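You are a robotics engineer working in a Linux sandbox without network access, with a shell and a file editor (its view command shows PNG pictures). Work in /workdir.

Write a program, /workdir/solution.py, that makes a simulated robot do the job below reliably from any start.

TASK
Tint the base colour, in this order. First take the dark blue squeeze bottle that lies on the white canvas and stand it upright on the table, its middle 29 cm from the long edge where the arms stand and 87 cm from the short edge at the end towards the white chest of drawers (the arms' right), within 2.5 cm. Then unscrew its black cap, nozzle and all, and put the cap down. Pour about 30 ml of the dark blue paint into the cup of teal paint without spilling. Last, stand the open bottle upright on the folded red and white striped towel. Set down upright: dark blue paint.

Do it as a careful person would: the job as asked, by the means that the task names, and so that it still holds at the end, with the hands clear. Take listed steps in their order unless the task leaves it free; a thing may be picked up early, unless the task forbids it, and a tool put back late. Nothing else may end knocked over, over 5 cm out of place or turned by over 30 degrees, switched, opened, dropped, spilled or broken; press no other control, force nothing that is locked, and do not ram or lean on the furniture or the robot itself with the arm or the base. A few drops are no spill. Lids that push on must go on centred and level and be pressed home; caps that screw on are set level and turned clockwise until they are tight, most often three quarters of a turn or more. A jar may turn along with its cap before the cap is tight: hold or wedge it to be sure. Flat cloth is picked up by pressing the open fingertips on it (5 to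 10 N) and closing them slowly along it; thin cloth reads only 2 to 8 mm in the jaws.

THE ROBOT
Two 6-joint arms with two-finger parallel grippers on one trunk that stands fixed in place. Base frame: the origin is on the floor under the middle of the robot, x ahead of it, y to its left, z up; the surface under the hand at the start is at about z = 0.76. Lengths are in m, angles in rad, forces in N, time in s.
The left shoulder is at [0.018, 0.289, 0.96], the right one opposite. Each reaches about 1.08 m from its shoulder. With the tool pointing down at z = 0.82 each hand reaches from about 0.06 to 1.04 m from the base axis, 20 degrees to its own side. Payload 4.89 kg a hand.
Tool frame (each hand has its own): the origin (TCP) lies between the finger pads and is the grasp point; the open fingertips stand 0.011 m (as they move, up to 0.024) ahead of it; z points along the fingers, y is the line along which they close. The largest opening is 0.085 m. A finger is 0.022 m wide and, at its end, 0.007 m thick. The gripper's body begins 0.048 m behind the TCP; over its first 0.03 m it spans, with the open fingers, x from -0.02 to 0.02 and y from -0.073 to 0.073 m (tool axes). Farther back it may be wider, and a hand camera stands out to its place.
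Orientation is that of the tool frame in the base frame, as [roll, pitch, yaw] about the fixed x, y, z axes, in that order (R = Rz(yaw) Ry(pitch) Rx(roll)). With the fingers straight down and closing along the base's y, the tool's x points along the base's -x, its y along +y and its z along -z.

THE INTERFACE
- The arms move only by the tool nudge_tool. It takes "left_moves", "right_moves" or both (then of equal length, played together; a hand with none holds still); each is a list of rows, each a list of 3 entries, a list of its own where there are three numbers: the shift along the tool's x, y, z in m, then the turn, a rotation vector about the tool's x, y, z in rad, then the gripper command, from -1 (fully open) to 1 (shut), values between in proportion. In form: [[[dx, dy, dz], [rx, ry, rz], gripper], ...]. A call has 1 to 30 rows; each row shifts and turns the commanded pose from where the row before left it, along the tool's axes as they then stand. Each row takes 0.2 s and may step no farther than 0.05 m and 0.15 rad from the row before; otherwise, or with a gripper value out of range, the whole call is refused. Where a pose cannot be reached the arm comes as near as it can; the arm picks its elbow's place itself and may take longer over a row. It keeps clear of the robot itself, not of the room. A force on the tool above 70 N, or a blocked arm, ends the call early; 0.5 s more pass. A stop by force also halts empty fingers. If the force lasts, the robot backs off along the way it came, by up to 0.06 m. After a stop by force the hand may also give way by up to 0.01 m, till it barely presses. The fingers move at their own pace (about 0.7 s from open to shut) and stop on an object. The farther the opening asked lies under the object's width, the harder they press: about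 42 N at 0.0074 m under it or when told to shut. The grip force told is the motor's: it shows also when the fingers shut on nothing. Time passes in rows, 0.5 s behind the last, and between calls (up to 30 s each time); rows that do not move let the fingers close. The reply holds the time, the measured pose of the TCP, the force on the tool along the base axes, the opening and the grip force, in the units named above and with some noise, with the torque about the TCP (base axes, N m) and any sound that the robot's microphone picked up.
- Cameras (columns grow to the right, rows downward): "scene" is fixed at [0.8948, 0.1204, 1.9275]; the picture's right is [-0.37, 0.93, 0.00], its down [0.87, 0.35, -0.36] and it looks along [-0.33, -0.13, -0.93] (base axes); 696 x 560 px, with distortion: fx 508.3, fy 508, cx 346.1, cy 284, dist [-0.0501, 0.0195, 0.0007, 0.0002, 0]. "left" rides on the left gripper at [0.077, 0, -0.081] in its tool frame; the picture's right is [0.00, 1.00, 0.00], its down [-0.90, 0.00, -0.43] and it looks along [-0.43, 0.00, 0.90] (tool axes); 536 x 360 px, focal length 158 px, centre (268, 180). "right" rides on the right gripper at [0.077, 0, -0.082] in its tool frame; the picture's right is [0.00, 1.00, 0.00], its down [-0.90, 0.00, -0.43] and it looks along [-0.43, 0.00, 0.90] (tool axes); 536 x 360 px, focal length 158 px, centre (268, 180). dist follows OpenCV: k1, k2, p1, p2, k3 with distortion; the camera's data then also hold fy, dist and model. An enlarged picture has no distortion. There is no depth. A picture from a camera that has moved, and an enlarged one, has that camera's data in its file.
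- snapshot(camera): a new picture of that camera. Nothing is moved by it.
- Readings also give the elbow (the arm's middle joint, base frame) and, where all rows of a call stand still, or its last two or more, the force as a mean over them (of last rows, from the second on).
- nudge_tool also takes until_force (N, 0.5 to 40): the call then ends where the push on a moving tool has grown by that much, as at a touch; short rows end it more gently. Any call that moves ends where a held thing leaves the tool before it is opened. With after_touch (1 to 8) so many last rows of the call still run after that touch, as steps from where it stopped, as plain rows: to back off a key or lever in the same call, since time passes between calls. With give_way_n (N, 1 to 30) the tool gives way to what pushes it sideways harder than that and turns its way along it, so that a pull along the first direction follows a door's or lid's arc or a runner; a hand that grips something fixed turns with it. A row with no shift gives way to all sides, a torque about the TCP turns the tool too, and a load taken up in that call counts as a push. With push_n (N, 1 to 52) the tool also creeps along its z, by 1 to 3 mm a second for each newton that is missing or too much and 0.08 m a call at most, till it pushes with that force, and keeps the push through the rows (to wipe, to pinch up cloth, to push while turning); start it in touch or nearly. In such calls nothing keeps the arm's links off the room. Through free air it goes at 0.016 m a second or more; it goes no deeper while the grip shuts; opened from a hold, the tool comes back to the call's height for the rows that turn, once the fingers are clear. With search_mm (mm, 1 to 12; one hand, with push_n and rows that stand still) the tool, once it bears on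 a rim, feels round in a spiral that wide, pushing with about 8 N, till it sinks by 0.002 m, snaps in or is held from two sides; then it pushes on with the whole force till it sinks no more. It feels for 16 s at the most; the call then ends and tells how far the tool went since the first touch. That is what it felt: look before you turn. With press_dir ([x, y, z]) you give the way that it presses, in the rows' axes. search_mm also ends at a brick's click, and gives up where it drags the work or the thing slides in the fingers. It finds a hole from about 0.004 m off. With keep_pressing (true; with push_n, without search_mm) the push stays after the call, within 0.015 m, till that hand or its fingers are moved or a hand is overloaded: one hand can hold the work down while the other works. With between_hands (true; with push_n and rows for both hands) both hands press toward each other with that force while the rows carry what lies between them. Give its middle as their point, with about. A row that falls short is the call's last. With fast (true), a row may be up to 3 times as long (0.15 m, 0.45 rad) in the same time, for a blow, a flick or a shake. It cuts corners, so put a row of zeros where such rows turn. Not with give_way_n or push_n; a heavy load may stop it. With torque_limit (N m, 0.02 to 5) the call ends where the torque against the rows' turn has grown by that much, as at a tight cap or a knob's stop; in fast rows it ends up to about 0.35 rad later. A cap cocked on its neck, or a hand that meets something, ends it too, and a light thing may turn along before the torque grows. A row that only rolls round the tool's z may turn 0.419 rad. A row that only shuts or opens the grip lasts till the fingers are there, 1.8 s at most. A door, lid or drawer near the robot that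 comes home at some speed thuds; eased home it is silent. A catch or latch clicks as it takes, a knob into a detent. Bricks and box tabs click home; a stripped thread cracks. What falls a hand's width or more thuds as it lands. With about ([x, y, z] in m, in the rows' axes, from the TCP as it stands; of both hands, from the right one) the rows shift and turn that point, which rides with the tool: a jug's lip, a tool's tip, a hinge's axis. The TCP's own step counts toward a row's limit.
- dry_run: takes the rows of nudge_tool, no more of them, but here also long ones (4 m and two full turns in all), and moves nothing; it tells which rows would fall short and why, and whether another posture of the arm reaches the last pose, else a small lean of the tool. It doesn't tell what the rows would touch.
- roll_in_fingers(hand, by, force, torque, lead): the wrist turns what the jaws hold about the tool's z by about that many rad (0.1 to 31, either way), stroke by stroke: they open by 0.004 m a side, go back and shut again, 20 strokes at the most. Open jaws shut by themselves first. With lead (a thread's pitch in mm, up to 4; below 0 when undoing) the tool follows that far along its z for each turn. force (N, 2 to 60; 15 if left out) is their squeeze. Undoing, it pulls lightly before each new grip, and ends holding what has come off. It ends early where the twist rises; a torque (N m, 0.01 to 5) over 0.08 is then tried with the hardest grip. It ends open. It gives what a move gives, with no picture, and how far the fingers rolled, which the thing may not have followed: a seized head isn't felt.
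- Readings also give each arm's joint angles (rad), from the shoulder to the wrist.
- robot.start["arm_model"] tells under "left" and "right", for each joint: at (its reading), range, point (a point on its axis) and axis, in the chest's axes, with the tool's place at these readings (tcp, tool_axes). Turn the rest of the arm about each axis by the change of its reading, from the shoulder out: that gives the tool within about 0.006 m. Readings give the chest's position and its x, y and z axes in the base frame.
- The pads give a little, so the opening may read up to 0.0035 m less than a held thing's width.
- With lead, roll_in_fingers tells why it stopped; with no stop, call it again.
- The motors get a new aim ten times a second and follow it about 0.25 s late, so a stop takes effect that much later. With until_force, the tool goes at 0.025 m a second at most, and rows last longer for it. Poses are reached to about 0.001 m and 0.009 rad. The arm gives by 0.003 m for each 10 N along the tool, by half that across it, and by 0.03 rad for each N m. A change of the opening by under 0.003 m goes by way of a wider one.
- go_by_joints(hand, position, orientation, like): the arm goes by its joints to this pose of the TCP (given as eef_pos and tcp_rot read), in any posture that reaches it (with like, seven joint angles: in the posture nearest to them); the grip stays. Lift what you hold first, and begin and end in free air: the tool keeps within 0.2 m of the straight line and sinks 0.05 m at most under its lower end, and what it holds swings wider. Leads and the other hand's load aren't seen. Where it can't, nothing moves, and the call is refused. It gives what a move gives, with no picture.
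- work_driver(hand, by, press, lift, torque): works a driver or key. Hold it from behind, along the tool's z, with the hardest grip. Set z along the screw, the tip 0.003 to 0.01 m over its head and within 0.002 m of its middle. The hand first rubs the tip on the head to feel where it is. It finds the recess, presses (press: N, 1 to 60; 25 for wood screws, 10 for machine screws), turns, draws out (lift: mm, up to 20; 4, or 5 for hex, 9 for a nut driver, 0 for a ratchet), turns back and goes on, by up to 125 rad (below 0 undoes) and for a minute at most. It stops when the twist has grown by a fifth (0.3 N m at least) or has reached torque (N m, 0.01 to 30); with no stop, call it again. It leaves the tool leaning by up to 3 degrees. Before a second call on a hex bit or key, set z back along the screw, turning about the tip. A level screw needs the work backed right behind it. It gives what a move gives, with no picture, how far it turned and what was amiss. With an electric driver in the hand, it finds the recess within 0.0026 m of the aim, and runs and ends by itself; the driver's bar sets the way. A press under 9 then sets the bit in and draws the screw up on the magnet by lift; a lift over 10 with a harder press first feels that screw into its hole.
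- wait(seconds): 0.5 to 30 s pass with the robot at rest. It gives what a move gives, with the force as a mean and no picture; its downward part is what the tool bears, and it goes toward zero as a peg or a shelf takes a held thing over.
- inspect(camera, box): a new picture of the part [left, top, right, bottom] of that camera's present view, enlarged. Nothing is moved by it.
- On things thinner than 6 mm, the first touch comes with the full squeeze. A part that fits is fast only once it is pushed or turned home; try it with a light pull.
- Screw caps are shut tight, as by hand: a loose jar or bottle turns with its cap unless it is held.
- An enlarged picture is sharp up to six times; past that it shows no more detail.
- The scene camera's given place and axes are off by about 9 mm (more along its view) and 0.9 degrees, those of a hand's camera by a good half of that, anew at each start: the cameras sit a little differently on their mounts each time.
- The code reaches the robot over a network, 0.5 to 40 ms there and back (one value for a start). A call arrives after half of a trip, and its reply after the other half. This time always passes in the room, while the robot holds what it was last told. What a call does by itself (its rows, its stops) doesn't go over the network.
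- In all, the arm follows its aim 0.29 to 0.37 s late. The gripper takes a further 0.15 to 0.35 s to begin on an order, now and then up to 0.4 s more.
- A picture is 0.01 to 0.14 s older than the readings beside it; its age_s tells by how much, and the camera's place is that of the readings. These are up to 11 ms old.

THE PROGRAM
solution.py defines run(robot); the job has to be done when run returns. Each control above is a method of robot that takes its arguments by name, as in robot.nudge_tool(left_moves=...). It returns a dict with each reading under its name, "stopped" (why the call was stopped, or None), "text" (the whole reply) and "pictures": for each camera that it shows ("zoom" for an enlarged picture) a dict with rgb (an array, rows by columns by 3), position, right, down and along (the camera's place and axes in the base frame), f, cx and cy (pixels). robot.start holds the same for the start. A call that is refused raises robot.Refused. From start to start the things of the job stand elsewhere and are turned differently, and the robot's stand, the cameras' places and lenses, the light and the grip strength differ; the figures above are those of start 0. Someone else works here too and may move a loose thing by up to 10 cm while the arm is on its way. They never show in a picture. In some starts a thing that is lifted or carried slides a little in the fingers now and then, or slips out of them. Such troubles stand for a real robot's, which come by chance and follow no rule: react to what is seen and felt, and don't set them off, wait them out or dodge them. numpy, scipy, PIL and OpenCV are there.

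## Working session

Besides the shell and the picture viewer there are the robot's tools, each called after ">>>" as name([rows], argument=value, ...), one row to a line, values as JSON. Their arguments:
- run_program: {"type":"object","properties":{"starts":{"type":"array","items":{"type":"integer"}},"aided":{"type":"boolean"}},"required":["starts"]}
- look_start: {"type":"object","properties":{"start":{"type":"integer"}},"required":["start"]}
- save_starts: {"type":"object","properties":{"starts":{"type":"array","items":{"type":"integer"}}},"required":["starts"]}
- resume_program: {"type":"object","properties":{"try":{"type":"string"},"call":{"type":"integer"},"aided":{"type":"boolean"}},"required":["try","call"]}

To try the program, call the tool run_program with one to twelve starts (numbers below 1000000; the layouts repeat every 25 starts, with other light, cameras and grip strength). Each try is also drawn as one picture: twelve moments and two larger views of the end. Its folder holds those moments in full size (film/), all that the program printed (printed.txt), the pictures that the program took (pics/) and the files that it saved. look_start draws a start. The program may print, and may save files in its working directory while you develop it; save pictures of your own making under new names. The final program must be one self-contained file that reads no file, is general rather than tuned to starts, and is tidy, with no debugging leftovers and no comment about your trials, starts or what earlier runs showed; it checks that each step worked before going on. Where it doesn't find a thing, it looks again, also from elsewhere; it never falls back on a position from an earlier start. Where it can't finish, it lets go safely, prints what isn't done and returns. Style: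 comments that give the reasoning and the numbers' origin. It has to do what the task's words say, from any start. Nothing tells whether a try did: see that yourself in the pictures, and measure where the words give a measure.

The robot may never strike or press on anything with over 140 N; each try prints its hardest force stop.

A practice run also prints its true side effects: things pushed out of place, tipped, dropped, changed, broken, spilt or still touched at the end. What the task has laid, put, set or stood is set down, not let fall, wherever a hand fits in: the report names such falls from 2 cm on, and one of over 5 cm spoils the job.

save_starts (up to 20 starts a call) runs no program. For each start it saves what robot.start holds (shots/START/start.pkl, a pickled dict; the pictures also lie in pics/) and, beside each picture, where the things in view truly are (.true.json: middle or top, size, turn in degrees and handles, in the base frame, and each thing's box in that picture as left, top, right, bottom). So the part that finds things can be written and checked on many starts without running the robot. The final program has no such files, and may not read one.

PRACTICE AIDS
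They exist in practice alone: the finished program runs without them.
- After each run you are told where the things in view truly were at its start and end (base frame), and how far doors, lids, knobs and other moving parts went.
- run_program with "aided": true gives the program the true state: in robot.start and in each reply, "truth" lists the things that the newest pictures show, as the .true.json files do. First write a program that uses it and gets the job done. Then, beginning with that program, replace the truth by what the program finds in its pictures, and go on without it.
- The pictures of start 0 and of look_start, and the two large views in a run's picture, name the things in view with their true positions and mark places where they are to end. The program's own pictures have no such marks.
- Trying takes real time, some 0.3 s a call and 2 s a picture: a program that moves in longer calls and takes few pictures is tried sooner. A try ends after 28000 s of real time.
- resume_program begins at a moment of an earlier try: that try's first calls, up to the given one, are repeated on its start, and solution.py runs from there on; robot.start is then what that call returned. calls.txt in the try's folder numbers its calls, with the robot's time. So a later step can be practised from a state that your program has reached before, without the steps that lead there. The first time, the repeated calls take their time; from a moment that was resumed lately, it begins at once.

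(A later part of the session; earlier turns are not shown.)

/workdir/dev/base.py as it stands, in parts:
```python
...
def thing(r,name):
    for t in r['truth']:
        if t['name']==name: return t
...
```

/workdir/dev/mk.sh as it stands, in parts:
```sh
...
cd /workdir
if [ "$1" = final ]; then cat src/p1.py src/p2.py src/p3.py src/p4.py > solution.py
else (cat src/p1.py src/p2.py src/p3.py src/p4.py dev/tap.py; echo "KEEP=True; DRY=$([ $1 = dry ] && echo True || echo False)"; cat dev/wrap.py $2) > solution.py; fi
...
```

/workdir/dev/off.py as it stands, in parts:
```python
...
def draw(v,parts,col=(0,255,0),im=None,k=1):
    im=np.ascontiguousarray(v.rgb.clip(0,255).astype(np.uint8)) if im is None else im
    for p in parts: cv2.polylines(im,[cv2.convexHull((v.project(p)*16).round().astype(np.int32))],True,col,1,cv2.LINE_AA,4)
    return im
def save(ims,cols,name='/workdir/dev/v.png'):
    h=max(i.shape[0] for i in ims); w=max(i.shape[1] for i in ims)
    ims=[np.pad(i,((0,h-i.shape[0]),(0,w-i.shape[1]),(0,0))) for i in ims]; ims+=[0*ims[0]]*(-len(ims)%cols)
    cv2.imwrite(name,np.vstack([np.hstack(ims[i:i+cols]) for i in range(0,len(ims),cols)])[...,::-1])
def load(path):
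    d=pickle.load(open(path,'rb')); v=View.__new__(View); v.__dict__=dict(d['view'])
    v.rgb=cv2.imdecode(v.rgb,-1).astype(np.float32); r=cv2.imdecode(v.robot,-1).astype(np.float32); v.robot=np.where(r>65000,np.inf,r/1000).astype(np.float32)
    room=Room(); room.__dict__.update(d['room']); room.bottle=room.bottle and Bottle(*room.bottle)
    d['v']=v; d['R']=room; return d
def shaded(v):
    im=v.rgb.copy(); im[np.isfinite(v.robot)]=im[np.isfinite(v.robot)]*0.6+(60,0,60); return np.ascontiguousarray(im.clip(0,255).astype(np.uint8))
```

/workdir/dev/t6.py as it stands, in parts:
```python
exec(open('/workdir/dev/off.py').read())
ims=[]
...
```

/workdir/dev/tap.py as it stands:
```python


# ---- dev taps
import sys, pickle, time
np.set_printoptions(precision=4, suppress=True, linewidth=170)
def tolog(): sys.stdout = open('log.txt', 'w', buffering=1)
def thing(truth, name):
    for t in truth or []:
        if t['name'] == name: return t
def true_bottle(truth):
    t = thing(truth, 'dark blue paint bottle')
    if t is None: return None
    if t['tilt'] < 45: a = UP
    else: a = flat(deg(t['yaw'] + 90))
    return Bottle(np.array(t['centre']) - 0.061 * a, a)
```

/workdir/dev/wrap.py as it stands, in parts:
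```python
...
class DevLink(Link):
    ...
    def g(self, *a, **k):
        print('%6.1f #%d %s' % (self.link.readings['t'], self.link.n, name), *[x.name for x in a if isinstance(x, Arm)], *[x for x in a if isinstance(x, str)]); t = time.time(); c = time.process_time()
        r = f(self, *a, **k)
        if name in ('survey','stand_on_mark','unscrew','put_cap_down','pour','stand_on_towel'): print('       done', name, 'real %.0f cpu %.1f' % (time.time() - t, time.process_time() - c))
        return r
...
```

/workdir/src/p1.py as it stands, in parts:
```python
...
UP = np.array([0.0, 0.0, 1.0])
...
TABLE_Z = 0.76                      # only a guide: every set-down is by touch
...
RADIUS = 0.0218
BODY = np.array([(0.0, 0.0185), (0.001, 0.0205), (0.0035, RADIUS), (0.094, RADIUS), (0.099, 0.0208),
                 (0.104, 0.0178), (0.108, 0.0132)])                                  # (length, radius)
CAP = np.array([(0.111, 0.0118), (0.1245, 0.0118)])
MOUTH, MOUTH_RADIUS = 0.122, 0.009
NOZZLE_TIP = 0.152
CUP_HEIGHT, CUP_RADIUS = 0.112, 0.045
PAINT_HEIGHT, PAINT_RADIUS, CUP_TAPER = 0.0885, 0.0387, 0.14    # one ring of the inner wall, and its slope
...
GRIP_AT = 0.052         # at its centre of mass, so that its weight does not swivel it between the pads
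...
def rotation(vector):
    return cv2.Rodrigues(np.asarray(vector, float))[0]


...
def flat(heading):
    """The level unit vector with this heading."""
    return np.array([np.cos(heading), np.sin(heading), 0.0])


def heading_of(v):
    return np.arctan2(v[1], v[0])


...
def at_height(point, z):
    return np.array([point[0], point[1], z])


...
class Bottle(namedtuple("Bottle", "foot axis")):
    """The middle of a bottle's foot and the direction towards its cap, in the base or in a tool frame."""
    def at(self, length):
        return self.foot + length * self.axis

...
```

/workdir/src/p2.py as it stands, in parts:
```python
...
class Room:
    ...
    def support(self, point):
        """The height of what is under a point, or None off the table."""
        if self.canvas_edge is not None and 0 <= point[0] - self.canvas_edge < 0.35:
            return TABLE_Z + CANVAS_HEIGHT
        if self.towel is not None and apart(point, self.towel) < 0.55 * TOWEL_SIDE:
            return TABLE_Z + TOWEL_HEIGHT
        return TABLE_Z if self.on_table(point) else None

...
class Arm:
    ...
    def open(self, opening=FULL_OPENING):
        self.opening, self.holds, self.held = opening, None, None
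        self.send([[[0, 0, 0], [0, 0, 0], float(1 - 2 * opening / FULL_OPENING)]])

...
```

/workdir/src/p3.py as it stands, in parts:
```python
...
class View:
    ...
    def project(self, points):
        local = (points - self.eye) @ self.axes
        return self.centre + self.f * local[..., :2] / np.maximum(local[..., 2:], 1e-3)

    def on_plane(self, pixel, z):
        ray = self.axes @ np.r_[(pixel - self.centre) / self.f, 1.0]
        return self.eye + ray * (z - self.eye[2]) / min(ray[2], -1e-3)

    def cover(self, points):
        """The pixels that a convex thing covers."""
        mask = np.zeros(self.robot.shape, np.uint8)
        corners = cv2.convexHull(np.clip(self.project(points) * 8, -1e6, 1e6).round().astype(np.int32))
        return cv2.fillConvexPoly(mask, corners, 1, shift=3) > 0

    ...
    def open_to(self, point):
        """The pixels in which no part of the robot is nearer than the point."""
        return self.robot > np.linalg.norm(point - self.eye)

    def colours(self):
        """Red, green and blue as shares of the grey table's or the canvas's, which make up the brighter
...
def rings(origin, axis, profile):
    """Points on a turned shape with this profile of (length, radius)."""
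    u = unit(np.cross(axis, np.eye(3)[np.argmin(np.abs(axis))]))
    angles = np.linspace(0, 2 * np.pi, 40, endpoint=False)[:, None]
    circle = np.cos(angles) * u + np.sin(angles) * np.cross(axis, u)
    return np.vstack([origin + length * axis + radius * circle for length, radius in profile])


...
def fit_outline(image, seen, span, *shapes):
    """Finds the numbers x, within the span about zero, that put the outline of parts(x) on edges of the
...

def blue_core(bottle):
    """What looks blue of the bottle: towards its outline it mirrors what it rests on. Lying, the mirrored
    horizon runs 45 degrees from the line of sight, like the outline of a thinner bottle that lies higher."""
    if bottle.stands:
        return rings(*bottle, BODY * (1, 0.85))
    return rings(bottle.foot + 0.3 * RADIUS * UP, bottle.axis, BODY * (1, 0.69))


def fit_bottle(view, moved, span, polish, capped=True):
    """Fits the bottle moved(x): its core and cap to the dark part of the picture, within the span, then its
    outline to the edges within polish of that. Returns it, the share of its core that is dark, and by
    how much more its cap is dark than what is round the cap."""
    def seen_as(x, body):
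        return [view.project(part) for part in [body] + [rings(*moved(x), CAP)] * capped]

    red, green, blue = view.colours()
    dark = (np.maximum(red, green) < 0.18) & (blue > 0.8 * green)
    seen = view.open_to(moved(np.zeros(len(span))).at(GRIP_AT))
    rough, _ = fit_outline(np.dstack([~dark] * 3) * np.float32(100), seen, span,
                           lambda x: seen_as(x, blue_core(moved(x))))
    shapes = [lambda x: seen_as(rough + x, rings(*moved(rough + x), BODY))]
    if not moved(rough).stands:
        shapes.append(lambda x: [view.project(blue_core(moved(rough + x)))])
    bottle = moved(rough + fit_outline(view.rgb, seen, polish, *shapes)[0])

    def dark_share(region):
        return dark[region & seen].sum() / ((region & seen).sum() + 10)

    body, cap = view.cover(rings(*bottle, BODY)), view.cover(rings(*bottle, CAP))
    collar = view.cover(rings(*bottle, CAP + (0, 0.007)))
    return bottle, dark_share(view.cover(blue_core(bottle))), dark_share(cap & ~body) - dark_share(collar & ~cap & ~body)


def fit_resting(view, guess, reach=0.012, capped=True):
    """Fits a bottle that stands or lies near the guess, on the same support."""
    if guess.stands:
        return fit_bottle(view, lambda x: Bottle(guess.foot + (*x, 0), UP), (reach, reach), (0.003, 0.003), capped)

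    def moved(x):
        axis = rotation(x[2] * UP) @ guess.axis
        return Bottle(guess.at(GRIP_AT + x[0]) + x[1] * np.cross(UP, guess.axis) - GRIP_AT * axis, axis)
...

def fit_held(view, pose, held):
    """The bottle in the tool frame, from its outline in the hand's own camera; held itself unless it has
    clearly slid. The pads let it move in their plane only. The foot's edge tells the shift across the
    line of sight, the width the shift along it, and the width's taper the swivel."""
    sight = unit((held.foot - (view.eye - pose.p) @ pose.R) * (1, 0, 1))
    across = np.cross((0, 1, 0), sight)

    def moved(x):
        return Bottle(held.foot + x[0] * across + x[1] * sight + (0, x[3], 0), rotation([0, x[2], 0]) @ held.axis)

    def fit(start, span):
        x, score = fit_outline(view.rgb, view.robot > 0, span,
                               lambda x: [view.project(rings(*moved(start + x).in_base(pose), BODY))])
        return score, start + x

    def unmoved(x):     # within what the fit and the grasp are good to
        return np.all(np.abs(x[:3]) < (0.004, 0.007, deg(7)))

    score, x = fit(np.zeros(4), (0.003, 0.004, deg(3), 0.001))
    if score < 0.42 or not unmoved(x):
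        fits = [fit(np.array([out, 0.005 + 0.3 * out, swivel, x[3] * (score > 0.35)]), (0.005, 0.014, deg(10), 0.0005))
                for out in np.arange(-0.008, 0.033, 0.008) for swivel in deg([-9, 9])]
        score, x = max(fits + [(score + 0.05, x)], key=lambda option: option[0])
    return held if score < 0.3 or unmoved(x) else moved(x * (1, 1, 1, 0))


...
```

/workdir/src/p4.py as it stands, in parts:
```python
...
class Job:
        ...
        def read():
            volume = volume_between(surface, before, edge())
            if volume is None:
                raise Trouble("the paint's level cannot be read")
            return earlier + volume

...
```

```bash
cd /workdir; cut -c1-250 runs/019_start0/log.txt; echo ======; cut -c1-250 runs/019_start6/log.txt
```

```text
   0.0 #0 survey
  12.6 #12 locate right cup
       glance#13 cup right True [ 0.557  -0.3403  0.76  ] err [4.  5.7]
  15.7 #15 locate left towel
       glance#16 towel left True [0.6469 0.1721 0.76  ] err [-3.1 -8.9]
       done survey real 32 cpu 1.3
  24.9 #21 stand_on_mark
  24.9 #21 find_bottle right
       confirm#23 (array([ 0.9286, -0.0428,  0.8698]), np.float64(-2.0), 1) [(0.92, 0.55)] err [ 2.6 -1.8 -0.2] ([0.926, -0.041, 0.87], -2.0, 90)
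  24.9 #25 take right
       confirm#27 (array([ 0.9264, -0.0414,  0.8698]), np.float64(-1.9), 1) [(0.89, 0.67)] err [ 0.4 -0.4 -0.2] ([0.926, -0.041, 0.87], -2.0, 90)
  33.1 #31 put_aside right
  33.1 #31 set_down right
       confirm#38 None [(0.86, 0.25)] err None ([0.668, 0.01, 0.782], 40.0, 90)
Trouble: the bottle is not where it was put.
  46.2 #38 draw_back
  50.2 #40 stand_on_mark
  50.2 #40 find_bottle right
       confirm#42 (array([0.6708, 0.0107, 0.7818]), np.float64(40.0), 0) [(0.95, 0.41)] err [ 2.8  0.7 -0.2] ([0.668, 0.01, 0.782], 40.0, 90)
  50.2 #44 take right
       confirm#46 (array([0.669 , 0.011 , 0.7818]), np.float64(39.7), 0) [(0.91, 0.54)] err [ 1.   1.  -0.2] ([0.668, 0.01, 0.782], 40.0, 90)
  57.4 #49 set_down right
   !! #53 nudge_tool t 70.3 HOLD right [ 0. -0. -0.] -> [4.7 0.1 0.4] tilt 1 yaw -104.0 gaps 0.0848 0.0431
       confirm#56 (array([0.7234, 0.0051, 0.821 ]), 'up', 0) [(0.71, 0.85)] err [2.4 0.1 0. ] ([0.721, 0.005, 0.821], -14.0, 0)
       done stand_on_mark real 38 cpu 1.1
  73.3 #56 unscrew
       glance#58 cup left False [ 0.5548 -0.347   0.76  ] err [ 1.8 -1. ]
  73.3 #59 take right
       confirm#61 (array([0.7213, 0.008 , 0.821 ]), 'up', 0) [(0.76, 0.61)] err [0.3 3.  0. ] ([0.721, 0.005, 0.821], -14.0, 0)
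     stop#70 roll_in_fingers it has come off its thread and is still held
       done unscrew real 102 cpu 0.8
 120.6 #73 put_cap_down
       done put_cap_down real 27 cpu 0.0
 132.3 #77 pour
   !! #83 nudge_tool t 145.6 HOLD right [ 0.  0. -0.] -> [40.   0.  15.8] tilt 0 yaw -95.0 gaps 0.0854 0.0433
       hold#88 slid True [20.2  0.  12.5] 31.5 true-believed [19.4 -0.2 10.9] tilt 0 1.5 gap 0.0433
 157.9 #88 put_aside right
 157.9 #88 set_down right
   !! #89 nudge_tool t 168.3 HOLD right [40.   0.  15.8] -> [19.3  0.2 10.9] tilt 2 yaw -125.0 gaps 0.0854 0.0433
       hold#91 slid True [39.7  0.  25.6] 29.8 true-believed [ 0.  -0.1 -2. ] tilt 2 1.7 gap 0.0433
   !! #92 nudge_tool t 174.5 HOLD right [19.3  0.2 10.9] -> [-0.5 -0.1 -2.3] tilt 0 yaw -125.0 gaps 0.0854 0.0433
       confirm#98 None [(0.62, 0.42)] err None ([0.724, -0.056, 0.821], -5.0, 0)
Trouble: the bottle is not where it was put.
 187.2 #98 draw_back
 190.7 #100 pour
 195.0 #101 find_bottle right
       confirm#103 (array([0.7073, 0.0414, 0.7818]), np.float64(-65.6), 0) [(0.88, 0.02)] err [-16.7  97.4 -39.2] ([0.724, -0.056, 0.821], -5.0, 0)
 195.0 #105 take right
   !! #107 nudge_tool t 204.3 dark blue paint bottle [724. -56. 821.] -> [658.  12. 782.] tilt 90 yaw 179.0 gaps 0.0854 0.0585
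       confirm#108 None [(0.33, 0.0)] err None ([0.658, 0.012, 0.782], 269.0, 90)
Trouble: the bottle is no longer where it was.
 204.3 #108 draw_back
 208.4 #110 pour
 208.4 #110 find_bottle right
       confirm#116 (array([0.709 , 0.0421, 0.7818]), np.float64(-101.6), 0) [(0.99, 0.0)] err [51.  30.1 -0.2] ([0.658, 0.012, 0.782], 269.0, 90)
 214.0 #118 take right
       confirm#120 (array([0.7019, 0.0513, 0.7818]), np.float64(-105.3), 0) [(0.85, -0.25)] err [43.9 39.3 -0.2] ([0.658, 0.012, 0.782], 269.0, 90)
   !! #121 nudge_tool t 220.5 dark blue paint bottle [658.  12. 782.] -> [660.  14. 784.] tilt 94 yaw -158.0 gaps 0.0854 0.0596
   !! #122 nudge_tool t 221.3 dark blue paint bottle [660.  14. 784.] -> [660.  12. 782.] tilt 90 yaw 179.0 gaps 0.0854 0.0596
Trouble: a finger met something on its way round the bottle.
 222.6 #123 draw_back
   !! #125 nudge_tool t 226.8 dark blue paint bottle [660.  12. 782.] -> [653.  11. 782.] tilt 90 yaw 0.0 gaps 0.0854 0.0749
 226.8 #125 pour
 226.8 #125 find_bottle right
       confirm#135 (array([0.7202, 0.0025, 0.821 ]), 'up', 0) [(1.0, 0.0)] err [67.2 -8.5 39. ] ([0.653, 0.011, 0.782], 90.0, 90)
 239.8 #137 take right
       confirm#139 None [(0.04, 0.0)] err None ([0.653, 0.011, 0.782], 90.0, 90)
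Trouble: the bottle is no longer where it was.
 245.5 #139 draw_back
 249.9 #141 pour
 249.9 #141 find_bottle right
       confirm#151 (array([0.7183, 0.0013, 0.821 ]), 'up', 0) [(1.0, 0.0)] err [65.3 -9.7 39. ] ([0.653, 0.011, 0.782], 90.0, 90)
 262.8 #153 take right
       confirm#155 None [(0.02, 0.0)] err None ([0.653, 0.011, 0.782], 90.0, 90)
Trouble: the bottle is no longer where it was.
 268.5 #155 draw_back
 272.8 #157 pour
 272.8 #157 find_bottle right
       confirm#167 (array([0.7203, 0.0022, 0.821 ]), 'up', 0) [(1.0, 0.0)] err [67.3 -8.8 39. ] ([0.653, 0.011, 0.782], 90.0, 90)
 285.6 #169 take right
       confirm#171 None [(0.01, 0.0)] err None ([0.653, 0.011, 0.782], 90.0, 90)
Trouble: the bottle is no longer where it was.
Stopped, because the bottle is no longer where it was. Not done: pour the paint, stand the bottle on the towel.
 291.3 #171 draw_back
mark [0.7223 0.0058 0.76  ] [7.3 5.8] t 295.4
======
   0.0 #0 survey
  11.2 #10 locate right cup
       glance#11 cup right True [ 0.4197 -0.3835  0.76  ] err [-4.3 11.5]
  14.2 #13 locate left towel
       glance#14 towel left True [0.4599 0.0924 0.76  ] err [4.9 2.4]
       done survey real 31 cpu 0.9
  24.3 #19 stand_on_mark
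  24.3 #19 find_bottle right
       confirm#21 (array([ 0.875 , -0.0922,  0.8698]), np.float64(-1.7), 1) [(0.9, 0.68)] err [-1.  -1.2 -0.2] ([0.876, -0.091, 0.87], -2.0, 90)
  24.3 #23 take right
       confirm#25 (array([ 0.8744, -0.0913,  0.8698]), np.float64(-1.7), 1) [(0.9, 0.67)] err [-1.6 -0.3 -0.2] ([0.876, -0.091, 0.87], -2.0, 90)
  32.8 #29 put_aside right
  32.8 #29 set_down right
       confirm#36 (array([ 0.6179, -0.0397,  0.7818]), np.float64(40.0), 0) [(0.85, 0.35)] err [-0.1  0.3 -0.2] ([0.618, -0.04, 0.782], 40.0, 90)
  46.1 #38 take right
       confirm#40 (array([ 0.6178, -0.04  ,  0.7818]), np.float64(40.5), 0) [(0.92, 0.75)] err [-0.2 -0.  -0.2] ([0.618, -0.04, 0.782], 40.0, 90)
  53.0 #43 set_down right
       confirm#50 (array([ 0.6699, -0.0407,  0.821 ]), 'up', 0) [(0.79, 0.83)] err [-0.1  2.3  0. ] ([0.67, -0.043, 0.821], 64.0, 0)
       done stand_on_mark real 77 cpu 2.5
  70.7 #50 unscrew
  70.7 #52 take right
       confirm#54 (array([ 0.67  , -0.0412,  0.821 ]), 'up', 0) [(0.81, 0.8)] err [0.  1.8 0. ] ([0.67, -0.043, 0.821], 64.0, 0)
     stop#63 roll_in_fingers it has come off its thread and is still held
       done unscrew real 85 cpu 0.7
 114.9 #66 put_cap_down
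       done put_cap_down real 22 cpu 0.0
 125.0 #70 pour
 150.3 #81 dose right left
       surface [ 0.4221 -0.3914  0.8512] [-1.9  3.6]
       level#87 t 155.6 tilt 73.0 -4.4 66
       level#90 t 156.6 tilt 75.3 -3.8 66
       level#93 t 157.5 tilt 76.9 -2.5 66
       level#96 t 158.5 tilt 78.8 2.0 66
       level#99 t 159.5 tilt 81.2 7.4 63
       level#102 t 160.5 tilt 82.6 17.1 65
       level#105 t 161.5 tilt 82.6 21.9 62
       level#108 t 165.0 tilt 49.8 24.8 66
       level#110 t 167.5 tilt 82.8 23.4 65
       level#113 t 168.5 tilt 84.0 26.9 64
       level#116 t 171.9 tilt 49.6 31.2 66
       done pour real 443 cpu 1.8
 174.2 #117 stand_on_towel
 178.3 #119 set_down right
       confirm#127 (array([0.4546, 0.0866, 0.839 ]), 'up', 0) [(0.7, 0.4)] err [-0.4  2.6  2. ] ([0.455, 0.084, 0.837], 78.0, 0)
       done stand_on_towel real 165 cpu 1.4
Done; about 31 ml were poured.
 196.9 #128 draw_back
mark [ 0.6702 -0.044   0.76  ] [5.2 6. ] t 200.8
```

View /workdir/runs/019_start0/film.png

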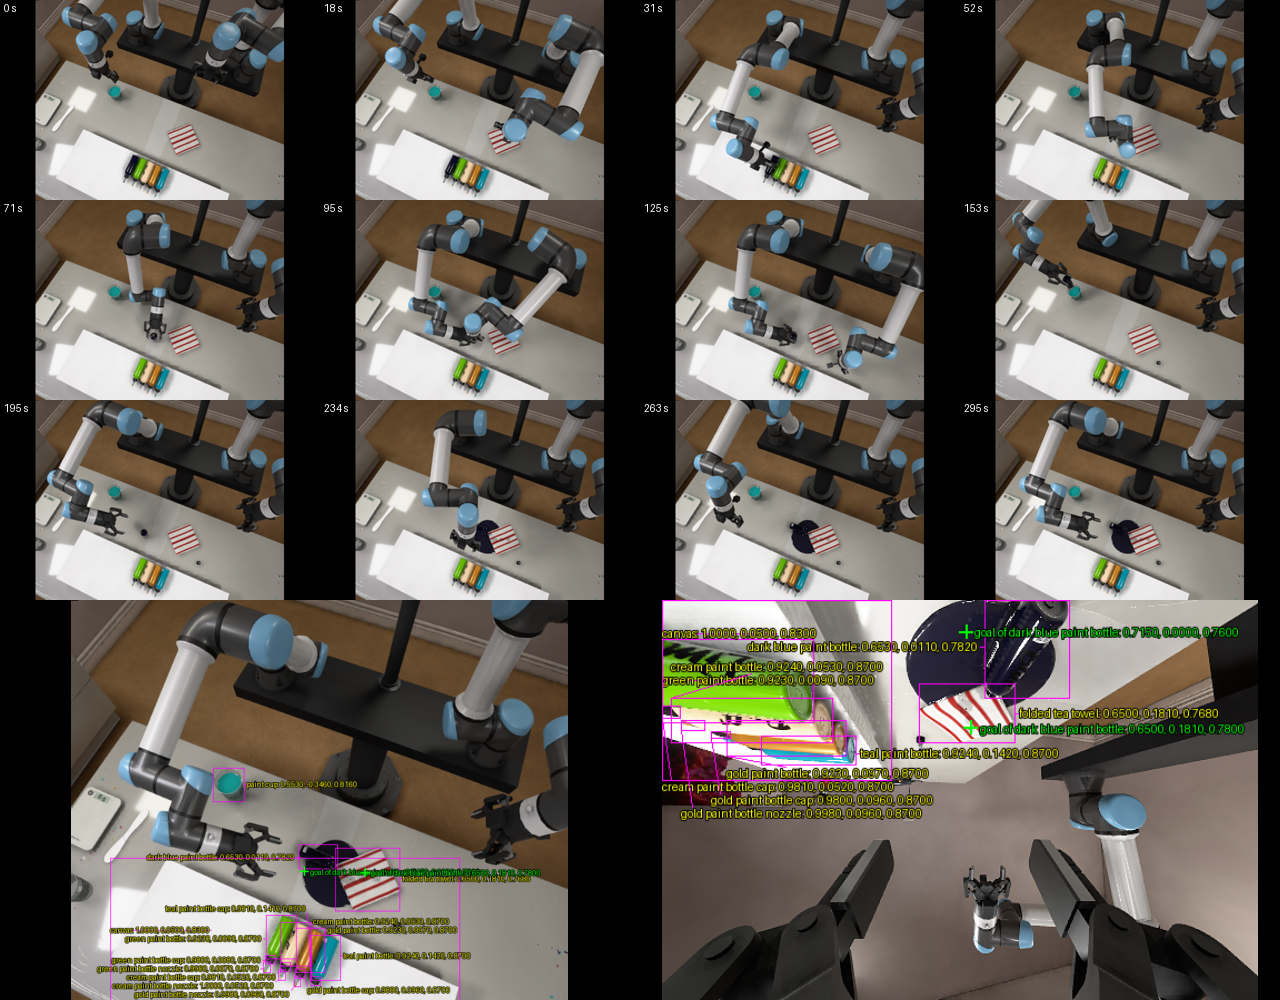

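```bash
cd /workdir; cat dev/off.py dev/mont.py; ls runs/019_start0/*.pkl | tr '\n' ' ' | sed 's#runs/019_start0/##g'; grep -h '!!.*HOLD' runs/018_*/log.txt | cut -c1-140
```

```text
import glob,sys,pickle,time
for p in('p1','p2','p3'): exec(open(f'/workdir/src/{p}.py').read())
exec(open('/workdir/dev/tap.py').read())
def pose_of(read,h): return Pose(np.array(read[h+'_eef_pos']),Rotation.from_euler('xyz',read[h+'_tcp_rot']).as_matrix())
def mkview(e,h,mount):
    v=View(e['pic']).remounted(mount); P=pose_of(e['read'],h)
    for part in gripper_parts(e['read'][h+'_finger_gap']): v.robot[v.cover(part@P.R.T+P.p)]=0
    return v
def draw(v,parts,col=(0,255,0),im=None,k=1):
    im=np.ascontiguousarray(v.rgb.clip(0,255).astype(np.uint8)) if im is None else im
    for p in parts: cv2.polylines(im,[cv2.convexHull((v.project(p)*16).round().astype(np.int32))],True,col,1,cv2.LINE_AA,4)
    return im
def save(ims,cols,name='/workdir/dev/v.png'):
    h=max(i.shape[0] for i in ims); w=max(i.shape[1] for i in ims)
    ims=[np.pad(i,((0,h-i.shape[0]),(0,w-i.shape[1]),(0,0))) for i in ims]; ims+=[0*ims[0]]*(-len(ims)%cols)
    cv2.imwrite(name,np.vstack([np.hstack(ims[i:i+cols]) for i in range(0,len(ims),cols)])[...,::-1])
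def load(path):
    d=pickle.load(open(path,'rb')); v=View.__new__(View); v.__dict__=dict(d['view'])
    v.rgb=cv2.imdecode(v.rgb,-1).astype(np.float32); r=cv2.imdecode(v.robot,-1).astype(np.float32); v.robot=np.where(r>65000,np.inf,r/1000).astype(np.float32)
    room=Room(); room.__dict__.update(d['room']); room.bottle=room.bottle and Bottle(*room.bottle)
    d['v']=v; d['R']=room; return d
def shaded(v):
    im=v.rgb.copy(); im[np.isfinite(v.robot)]=im[np.isfinite(v.robot)]*0.6+(60,0,60); return np.ascontiguousarray(im.clip(0,255).astype(np.uint8))
import sys
from PIL import Image, ImageDraw
# usage: mont.py out cols files...
out=sys.argv[1]; cols=int(sys.argv[2]); fs=sys.argv[3:]
ims=[Image.open(f).convert('RGB') for f in fs]
w=max(i.width for i in ims); h=max(i.height for i in ims)
W=Image.new('RGB',(w*cols,h*((len(ims)+cols-1)//cols)))
for k,(i,f) in enumerate(zip(ims,fs)):
    ImageDraw.Draw(i).text((3,3),f.split('/')[-1],fill=(255,255,0))
    W.paste(i,((k%cols)*w,(k//cols)*h))
W.save(out)
v010.pkl v012.pkl v013.pkl v015.pkl v016.pkl v018.pkl v021.pkl v022.pkl v023.pkl v024.pkl v025.pkl v027.pkl v034.pkl v038.pkl v041.pkl v042.pkl v043.pkl v044.pkl v046.pkl v052.pkl v056.pkl v057.pkl v058.pkl v059.pkl v061.pkl v081.pkl v082.pkl v087.pkl v088.pkl v091.pkl v094.pkl v098.pkl v102.pkl v103.pkl v104.pkl v105.pkl v108.pkl v111.pkl v112.pkl v115.pkl v116.pkl v117.pkl v118.pkl v120.pkl v126.pkl v127.pkl v130.pkl v132.pkl v134.pkl v135.pkl v136.pkl v137.pkl v139.pkl v142.pkl v143.pkl v146.pkl v148.pkl v150.pkl v151.pkl v152.pkl v153.pkl v155.pkl v158.pkl v159.pkl v162.pkl v164.pkl v166.pkl v167.pkl v168.pkl v169.pkl v171.pkl    !! #45 nudge_tool t 55.1 HOLD right [-0.  0.  0.] -> [-0.5  0.2  3.7] tilt 8 yaw -46.0 gaps 0.0848 0.0433
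   !! #46 nudge_tool t 60.5 HOLD right [-0.5  0.2  3.7] -> [14.2 -0.6 15.9] tilt 13 yaw -104.0 gaps 0.0848 0.0433
   !! #101 nudge_tool t 171.1 HOLD right [ 0. -0. -0.] -> [ 3.1  0.  -2.9] tilt 0 yaw -124.0 gaps 0.0853 0.0435
   !! #59 nudge_tool t 76.4 HOLD right [ 0.  0. -0.] -> [ 1.7  0.4 -4. ] tilt 0 yaw -78.0 gaps 0.0377 0.0438
   !! #92 nudge_tool t 166.3 HOLD right [ 0. -0.  0.] -> [10.9  0.3  3.5] tilt 1 yaw -120.0 gaps 0.0851 0.043
   !! #79 nudge_tool t 139.1 HOLD right [ 0. -0. -0.] -> [17.7 -0.   7.4] tilt 0 yaw -31.0 gaps 0.0853 0.0432
   !! #81 nudge_tool t 151.8 HOLD right [17.7 -0.   7.4] -> [27.2 -0.3  8.2] tilt 0 yaw 10.0 gaps 0.0853 0.0432
   !! #92 nudge_tool t 174.7 HOLD right [27.2 -0.3  8.2] -> [28.8  0.1  7.6] tilt 6 yaw -10.0 gaps 0.0853 0.0427
   !! #93 nudge_tool t 180.8 HOLD right [28.8  0.1  7.6] -> [31.5  0.4 14.1] tilt 11 yaw -29.0 gaps 0.0853 0.043
   !! #63 nudge_tool t 86.7 HOLD right [ 0.  0. -0.] -> [ 2.7 -0.2 -3.1] tilt 0 yaw -27.0 gaps 0.0234 0.0431
   !! #32 nudge_tool t 38.1 HOLD right [0. 0. 0.] -> [-0.7 -0.5  7. ] tilt 1 yaw -50.0 gaps 0.0853 0.043
   !! #78 nudge_tool t 144.3 HOLD right [ 0. -0. -0.] -> [ 3.9  0.3 -2.7] tilt 0 yaw -71.0 gaps 0.0852 0.0435
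   !! #91 nudge_tool t 171.3 HOLD right [ 3.9  0.3 -2.7] -> [13.5 -0.5 -1.3] tilt 2 yaw -90.0 gaps 0.0852 0.0428
   !! #79 nudge_tool t 149.6 HOLD right [ 0. -0. -0.] -> [ 8.6 -0.2 -0.9] tilt 2 yaw -9.0 gaps 0.0853 0.0429
   !! #32 nudge_tool t 38.4 HOLD right [-0. -0.  0.] -> [-2.5 -0.5  7.3] tilt 7 yaw -46.0 gaps 0.0851 0.0433
   !! #45 nudge_tool t 58.9 HOLD right [-0.  0. -0.] -> [21.7  0.  14.1] tilt 1 yaw -32.0 gaps 0.0851 0.0436
   !! #63 nudge_tool t 81.8 HOLD right [ 0. -0. -0.] -> [ 0.9 -0.6 -3.9] tilt 0 yaw -31.0 gaps 0.0232 0.0431
   !! #91 nudge_tool t 159.8 HOLD right [ 0.9 -0.6 -3.9] -> [ 5.1  0.2 -2.9] tilt 1 yaw -16.0 gaps 0.0851 0.0431
```

```bash
cd /workdir; cat > dev/a1.py <<'EOF'
exec(open('/workdir/dev/off.py').read())
ims=[]
for n in sys.argv[2:]:
    d=load(f'/workdir/runs/{sys.argv[1]}/v{int(n):03d}.pkl'); v=d['v']; b=true_bottle(d['truth']); im=shaded(v)
    if b: im=draw(v,[rings(*b,BODY),rings(*b,CAP)],im=im)
    cv2.putText(im,n+' '+' '.join(d['who']),(4,14),0,.45,(255,255,0)); ims.append(im); print(n,v.rgb.shape,v.eye,v.f)
save(ims,3 if len(ims)>4 else 2)
EOF
python3 dev/a1.py 019_start0 38 56 98 102 103 88
```

```text
38 (360, 536, 3) [ 0.6102 -0.0381  0.908 ] 290.2
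56 (360, 536, 3) [ 0.5723 -0.0359  0.8253] 244.7
98 (360, 536, 3) [ 0.7628 -0.2006  0.8638] 239.9
102 (360, 536, 3) [ 0.772  -0.2329  0.9716] 158.0
103 (360, 536, 3) [ 0.772  -0.2329  0.9716] 481.9
88 (360, 536, 3) [ 0.5553 -0.4457  0.9553] 208.3
```

View /workdir/dev/v.png

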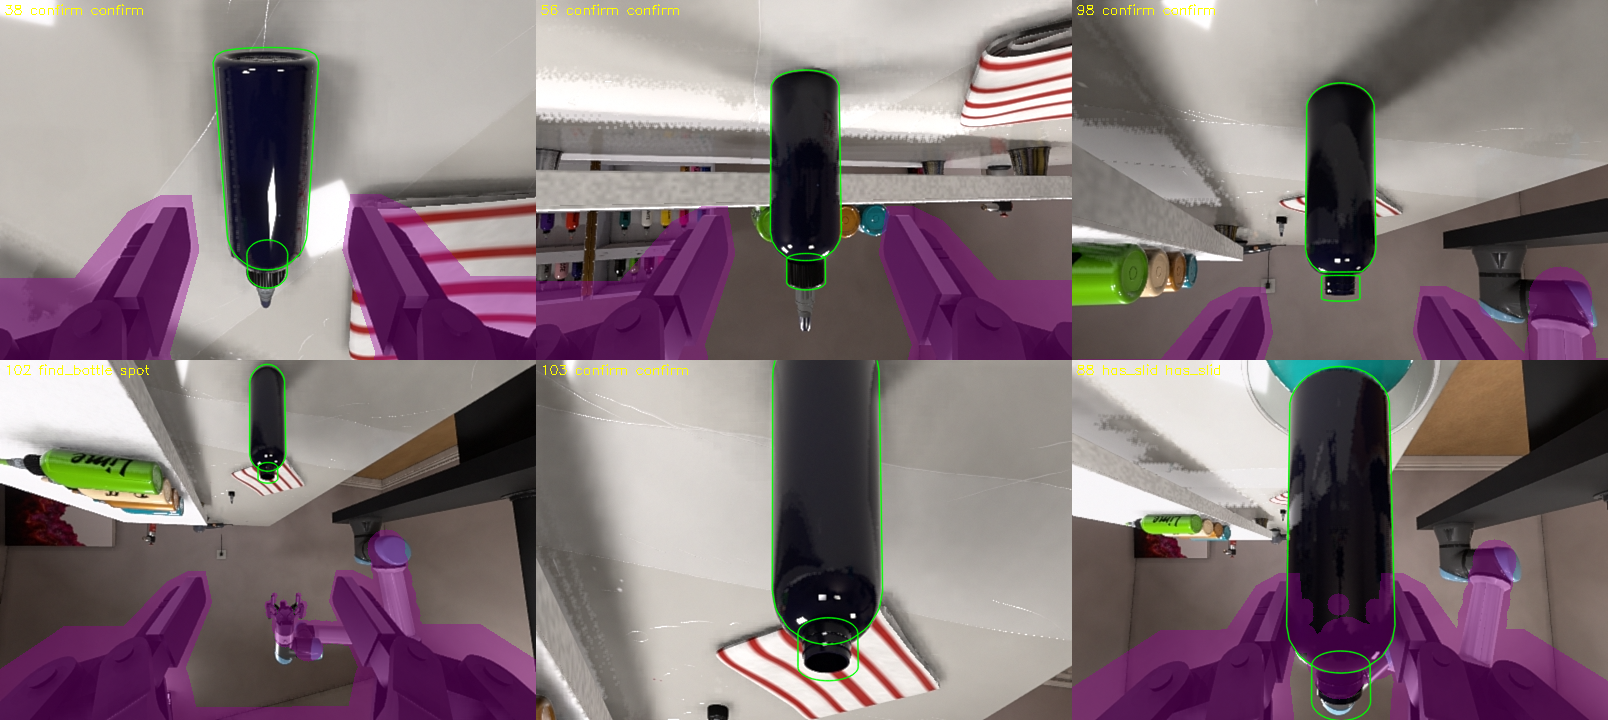

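```bash
cd /workdir; cat > dev/a2.py <<'EOF'
exec(open('/workdir/dev/off.py').read())
import collections
idx=[]
for p in sorted(glob.glob('/workdir/runs/01[3-9]_*/v*.pkl')):
    d=pickle.load(open(p,'rb')); t=thing(d['truth'],'dark blue paint bottle')
    idx.append((p,tuple(d['who']),d['arm'],t and t['tilt'],any(d['held'].values()),d['capped']))
pickle.dump(idx,open('/workdir/dev/idx.pkl','wb'))
print(collections.Counter((i[1],i[2] is not None,None if i[3] is None else i[3]>45,i[4]) for i in idx))
for p,who,arm,tilt,held,capped in idx:
    if 'confirm' in who[-1] and tilt is not None and not held and not ('019_start0' in p and int(p[-7:-4])>105):
        d=load(p); v=d['v']; b=true_bottle(d['truth']); c=v.colours(); m=v.cover(blue_core(b))&v.open_to(b.at(.05)); full=v.cover(rings(*b,BODY+(0,.008)))&~v.cover(rings(*b,BODY+(0,.002)))&v.open_to(b.at(.05))
        mx=c.max(axis=0); rg=np.maximum(c[0],c[1])
        if m.sum()>50: print(p[14:-4],'up ' if b.stands else 'lie',int(capped),np.percentile(rg[m],[50,80,90]).round(2),'ring',np.percentile(rg[full],[10,25,50]).round(2))
EOF
python3 dev/a2.py > /tmp/o.txt; head -1 /tmp/o.txt | cut -c1-1500; grep ' up ' /tmp/o.txt | sort -t'[' -k2 | tail -14;  grep ' lie ' /tmp/o.txt | sort -t'[' -k2 | tail -6; grep -c ' up ' /tmp/o.txt; grep -c ' lie ' /tmp/o.txt; python3 - <<'EOF'
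import re,numpy as np
for k in(' up ',' lie '):
    a=np.array([[float(x) for x in re.findall(r'\d+\.\d*',l.split(k)[1])] for l in open('/tmp/o.txt') if k in l and 'ring' in l]); print(k,np.percentile(a,[0,10,50,90,100],axis=0).round(2))
EOF
```

```text
Counter({(('glance', 'glance'), True, False, True): 124, (('glance', 'glance'), True, True, False): 80, (('confirm', 'confirm'), True, True, False): 63, (('survey', 'found'), True, True, False): 51, (('confirm', 'confirm'), True, False, False): 50, (('glance', 'glance'), True, False, False): 37, (('survey', 'locate'), True, True, False): 34, (('stand', 'check_hold'), True, False, True): 28, (('find_bottle', 'spot'), True, True, False): 22, (('pour', 'check_hold'), True, False, True): 18, (('attempt', 'pour'), True, False, True): 18, (('glance', 'glance'), False, False, True): 18, (('in_hand', 'check_hold'), True, True, True): 15, (('regrip', 'check_hold'), True, True, True): 15, (('attempt', 'unscrew'), True, False, True): 15, (('attempt', 'put_cap_down'), True, False, True): 15, (('pour', 'dose'), True, False, True): 13, (('read', 'edge'), True, True, True): 11, (('has_slid', 'has_slid'), True, True, True): 10, (('<genexpr>', 'spot'), True, True, False): 10, (('has_slid', 'has_slid'), True, False, True): 7, (('glance', 'glance'), False, False, False): 6, (('<genexpr>', 'places'), False, True, False): 4, (('glance', 'glance'), False, True, False): 2, (('find_bottle', 'spot'), True, False, False): 1, (('pour', 'dose'), True, True, True): 1, (('dose', 'edge'), True, True, True): 1})
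014_start3/v050 up  1 [0.11 0.19 0.21] ring [0.41 0.65 0.68]
018_start5/v054 up  1 [0.11 0.19 0.24] ring [0.58 0.75 0.8 ]
019_start0/v056 up  1 [0.11 0.2  0.21] ring [0.43 0.53 0.74]
019_start0/v061 up  1 [0.11 0.2  0.24] ring [0.45 0.69 0.73]
018_start8/v100 up  0 [0.11 0.22 0.24] ring [0.63 0.69 0.73]
018_start1/v102 up  0 [0.11 0.23 0.27] ring [0.74 0.81 0.83]
014_start2/v103 up  0 [0.11 0.24 0.27] ring [0.64 0.8  0.83]
018_start12/v103 up  0 [0.12 0.21 0.23] ring [0.42 0.67 0.72]
018_start0/v105 up  0 [0.12 0.23 0.25] ring [0.59 0.73 0.75]
019_start6/v127 up  0 [0.12 0.25 0.28] ring [0.7  0.78 0.83]
018_start0/v052 up  1 [0.14 0.19 0.19] ring [0.48 0.58 0.75]
018_start4/v102 up  0 [0.14 0.22 0.24] ring [0.51 0.77 0.86]
019_start0/v098 up  0 [0.15 0.22 0.23] ring [0.52 0.75 0.91]
019_start0/v103 up  0 [0.19 0.24 0.29] ring [0.61 0.77 0.87]
014_start2/v038 lie 1 [0.07 0.1  0.16] ring [0.58 0.65 0.7 ]
014_start3/v038 lie 1 [0.08 0.11 0.16] ring [0.59 0.67 0.71]
019_start0/v038 lie 1 [0.08 0.15 0.25] ring [0.65 0.72 0.83]
018_start13/v021 lie 1 [0.09 0.12 0.34] ring [0.19 0.39 0.99]
019_start6/v036 lie 1 [0.09 0.15 0.32] ring [0.65 0.71 0.81]
018_start11/v021 lie 1 [0.09 0.15 0.49] ring [0.13 0.19 1.07]
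50
54
 up  [[0.07 0.15 0.17 0.3  0.44 0.62]
 [0.08 0.16 0.19 0.34 0.51 0.66]
 [0.1  0.18 0.21 0.44 0.65 0.7 ]
 [0.12 0.23 0.25 0.66 0.77 0.83]
 [0.19 0.25 0.29 0.88 0.9  0.92]]
 lie  [[0.03 0.05 0.12 0.02 0.07 0.25]
 [0.03 0.06 0.14 0.04 0.08 0.27]
 [0.04 0.09 0.17 0.12 0.23 0.62]
 [0.07 0.13 0.26 0.59 0.65 0.7 ]
 [0.09 0.15 0.49 0.65 0.72 1.07]]
```

```bash
cd /workdir; python3 - <<'EOF'
s=open('src/p3.py').read()
a=s.index("def blue_core(bottle):"); b=s.index("def fit_held(")
s=s[:a]+'''def blue_core(bottle):
    """What looks blue of the bottle: towards its outline it mirrors what it rests on. Lying, the mirrored
    horizon runs 45 degrees from the line of sight, like the outline of a thinner bottle that lies higher."""
    if bottle.stands:
        return rings(*bottle, BODY * (1, 0.92))
    return rings(bottle.foot + 0.3 * RADIUS * UP, bottle.axis, BODY * (1, 0.69))


def fit_resting(view, guess, capped):
    """Fits a bottle that stands or lies within 15 mm of the guess, on the same support: first its core to
    the dark part of the picture, then its outline to the edges near that. Returns how well the picture
    bears it out, from 0 to 1, and the bottle."""
    def moved(x):
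        if guess.stands:
            return Bottle(guess.foot + (*x, 0), UP)
        axis = rotation(x[2] * UP) @ guess.axis
        return Bottle(guess.at(GRIP_AT + x[0]) + x[1] * np.cross(UP, guess.axis) - GRIP_AT * axis, axis)

    def seen_as(x, body):
        return [view.project(part) for part in (body, rings(*moved(x), top))]

    top = CAP if capped else NECK
    span, polish = ((0.015, 0.015), (0.003, 0.003)) if guess.stands else ((0.02, 0.013, 0.2), (0.01, 0.002, 0.03))
    red, green, blue = view.colours()
    dark = (np.maximum(red, green) < (0.33 if guess.stands else 0.18)) & (blue > 0.8 * np.maximum(red, green))
    seen = view.open_to(guess.at(GRIP_AT))
    rough, s1 = fit_outline(np.dstack([~dark] * 3) * np.float32(100), seen, span,
                           lambda x: seen_as(x, blue_core(moved(x))))
    shapes = [lambda x: seen_as(rough + x, rings(*moved(rough + x), BODY))]
    if not guess.stands:
        shapes.append(lambda x: [view.project(blue_core(moved(rough + x)))])
    fine, s2 = fit_outline(view.rgb, seen, polish, *shapes)
    bottle = moved(rough + fine)

    def dark_share(region):
        return dark[region & seen].sum() / ((region & seen).sum() + 10)

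    body, cap = view.cover(rings(*bottle, BODY)), view.cover(rings(*bottle, top))
    collar = view.cover(rings(*bottle, top + (0, 0.007)))
    return bottle, dark_share(view.cover(blue_core(bottle))), dark_share(cap & ~body) - dark_share(collar & ~cap & ~body), s1, s2


'''+s[b:]
open('src/p3.py','w').write(s)
s=open('src/p1.py').read()
s=s.replace("MOUTH, MOUTH_RADIUS = 0.122, 0.009\nNOZZLE_TIP = 0.152\n","MOUTH, MOUTH_RADIUS = 0.122, 0.009\nNECK = np.array([(0.111, MOUTH_RADIUS), (MOUTH, MOUTH_RADIUS)])\n")
open('src/p1.py','w').write(s)
EOF
grep -n NOZZLE src/*.py
cat > dev/a3.py <<'EOF'
exec(open('/workdir/dev/off.py').read())
from multiprocessing import Pool
idx=pickle.load(open('/workdir/dev/idx.pkl','rb'))
P=[p for p,who,arm,tilt,held,capped in idx if 'confirm' in who[-1] and tilt is not None and not held and not ('019_start0' in p and int(p[-7:-4])>105)]
def one(a):
    i,p=a; d=load(p); v=d['v']; b=true_bottle(d['truth']); g=np.random.default_rng(i); out=[]
    for off in (0.002,0.01,0.022,0.035,0.06,'rev','other'):
        ang=g.uniform(0,7)
        if off=='rev':
            if b.stands: continue
            G=Bottle(b.at(.1),-b.axis)
        elif off=='other':
            pix=v.project(b.at(.06)); sup=d['R'].support(b.at(.05)) or TABLE_Z
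            if b.stands: m=v.on_plane(pix,sup+RADIUS); ax=flat(heading_of(m-v.eye)); G=Bottle(m-.05*ax,ax)
            else: G=Bottle(at_height(v.on_plane(pix,sup+.06),sup),UP)
        else:
            ax=rotation(UP*g.uniform(-1,1)*off*8)@b.axis; G=Bottle(b.at(.05)+off*flat(ang)-.05*ax,ax)
        r=fit_resting(v,G,d['capped']); e=r[0].at(.06)-b.at(.06)
        lat=np.linalg.norm(e-b.axis*(e@b.axis))
        out.append((p[14:-4],b.stands,str(off),lat*1000,abs(e@b.axis)*1000,np.degrees(np.arccos(np.clip(r[0].axis@b.axis,-1,1))),*r[1:]))
    return out
if __name__=='__main__':
    R=sum(Pool().map(one,list(enumerate(P))),[]); pickle.dump(R,open('/workdir/dev/R.pkl','wb'))
EOF
time OMP_NUM_THREADS=1 python3 dev/a3.py
cat > dev/a4.py <<'EOF'
import pickle,numpy as np
np.set_printoptions(precision=2,suppress=True,linewidth=170)
R=pickle.load(open('/workdir/dev/R.pkl','rb'))
for up in (True,False):
    for off in ('0.002','0.01','0.022','0.035','0.06','rev','other'):
        A=np.array([r[3:] for r in R if r[1]==up and r[2]==off])
        if not len(A): continue
        ok=(A[:,0]<5)&(A[:,1]<9)&(A[:,2]<5)
        print('up' if up else 'lie',off,ok.sum(),'/',len(A),'err',np.percentile(A[ok,:3],90,axis=0) if ok.any() else '','| good min',A[ok,3:].min(0) if ok.any() else '', 'p10',np.percentile(A[ok,3:],10,axis=0) if ok.any() else '','| bad max',A[~ok,3:].max(0) if (~ok).any() else '','p90',np.percentile(A[~ok,3:],90,axis=0) if (~ok).any() else '')
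EOF
python3 dev/a4.py
```

```text
up 0.002 50 / 50 err [3.27 0.   0.  ] | good min [0.91 0.75 0.27 0.49] p10 [0.95 0.8  0.35 0.53] | bad max  p90 
up 0.01 50 / 50 err [3.27 0.   0.  ] | good min [0.91 0.75 0.27 0.49] p10 [0.95 0.8  0.35 0.53] | bad max  p90 
up 0.022 39 / 50 err [3.06 0.   0.  ] | good min [0.95 0.75 0.15 0.5 ] p10 [0.95 0.81 0.3  0.54] | bad max [0.99 0.51 0.19 0.3 ] p90 [0.96 0.29 0.19 0.25]
up 0.035 10 / 50 err [3.39 0.   0.  ] | good min [0.96 0.75 0.18 0.51] p10 [0.97 0.82 0.18 0.52] | bad max [0.99 0.5  0.26 0.25] p90 [0.98 0.19 0.15 0.22]
up 0.06 1 / 50 err [2.43 0.   0.  ] | good min [0.97 0.84 0.18 0.52] p10 [0.97 0.84 0.18 0.52] | bad max [1.   0.34 0.26 0.28] p90 [0.98 0.11 0.18 0.23]
up other 0 / 50 err  | good min  p10  | bad max [0.99 0.06 0.31 0.16] p90 [0.94 0.   0.16 0.13]
lie 0.002 54 / 54 err [1.74 2.34 1.16] | good min [0.85 0.24 0.28 0.25] p10 [0.88 0.51 0.31 0.27] | bad max  p90 
lie 0.01 54 / 54 err [1.74 2.34 1.16] | good min [0.85 0.24 0.3  0.25] p10 [0.88 0.51 0.31 0.26] | bad max  p90 
lie 0.022 34 / 54 err [2.16 2.57 1.14] | good min [0.85 0.41 0.21 0.16] p10 [0.86 0.49 0.25 0.25] | bad max [0.83 0.56 0.28 0.19] p90 [0.8  0.5  0.27 0.17]
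lie 0.035 6 / 54 err [2.06 6.19 1.  ] | good min [0.88 0.35 0.21 0.2 ] p10 [0.88 0.37 0.22 0.21] | bad max [0.93 0.57 0.35 0.24] p90 [0.88 0.46 0.26 0.2 ]
lie 0.06 0 / 54 err  | good min  p10  | bad max [0.87 0.52 0.25 0.17] p90 [0.65 0.32 0.18 0.13]
lie rev 0 / 54 err  | good min  p10  | bad max [0.93 0.11 0.45 0.29] p90 [0.91 0.05 0.35 0.27]
lie other 0 / 54 err  | good min  p10  | bad max [0.76 0.69 0.19 0.23] p90 [0.73 0.32 0.18 0.2 ]
real	0m30.080s
user	0m56.486s
sys	0m1.830s
```

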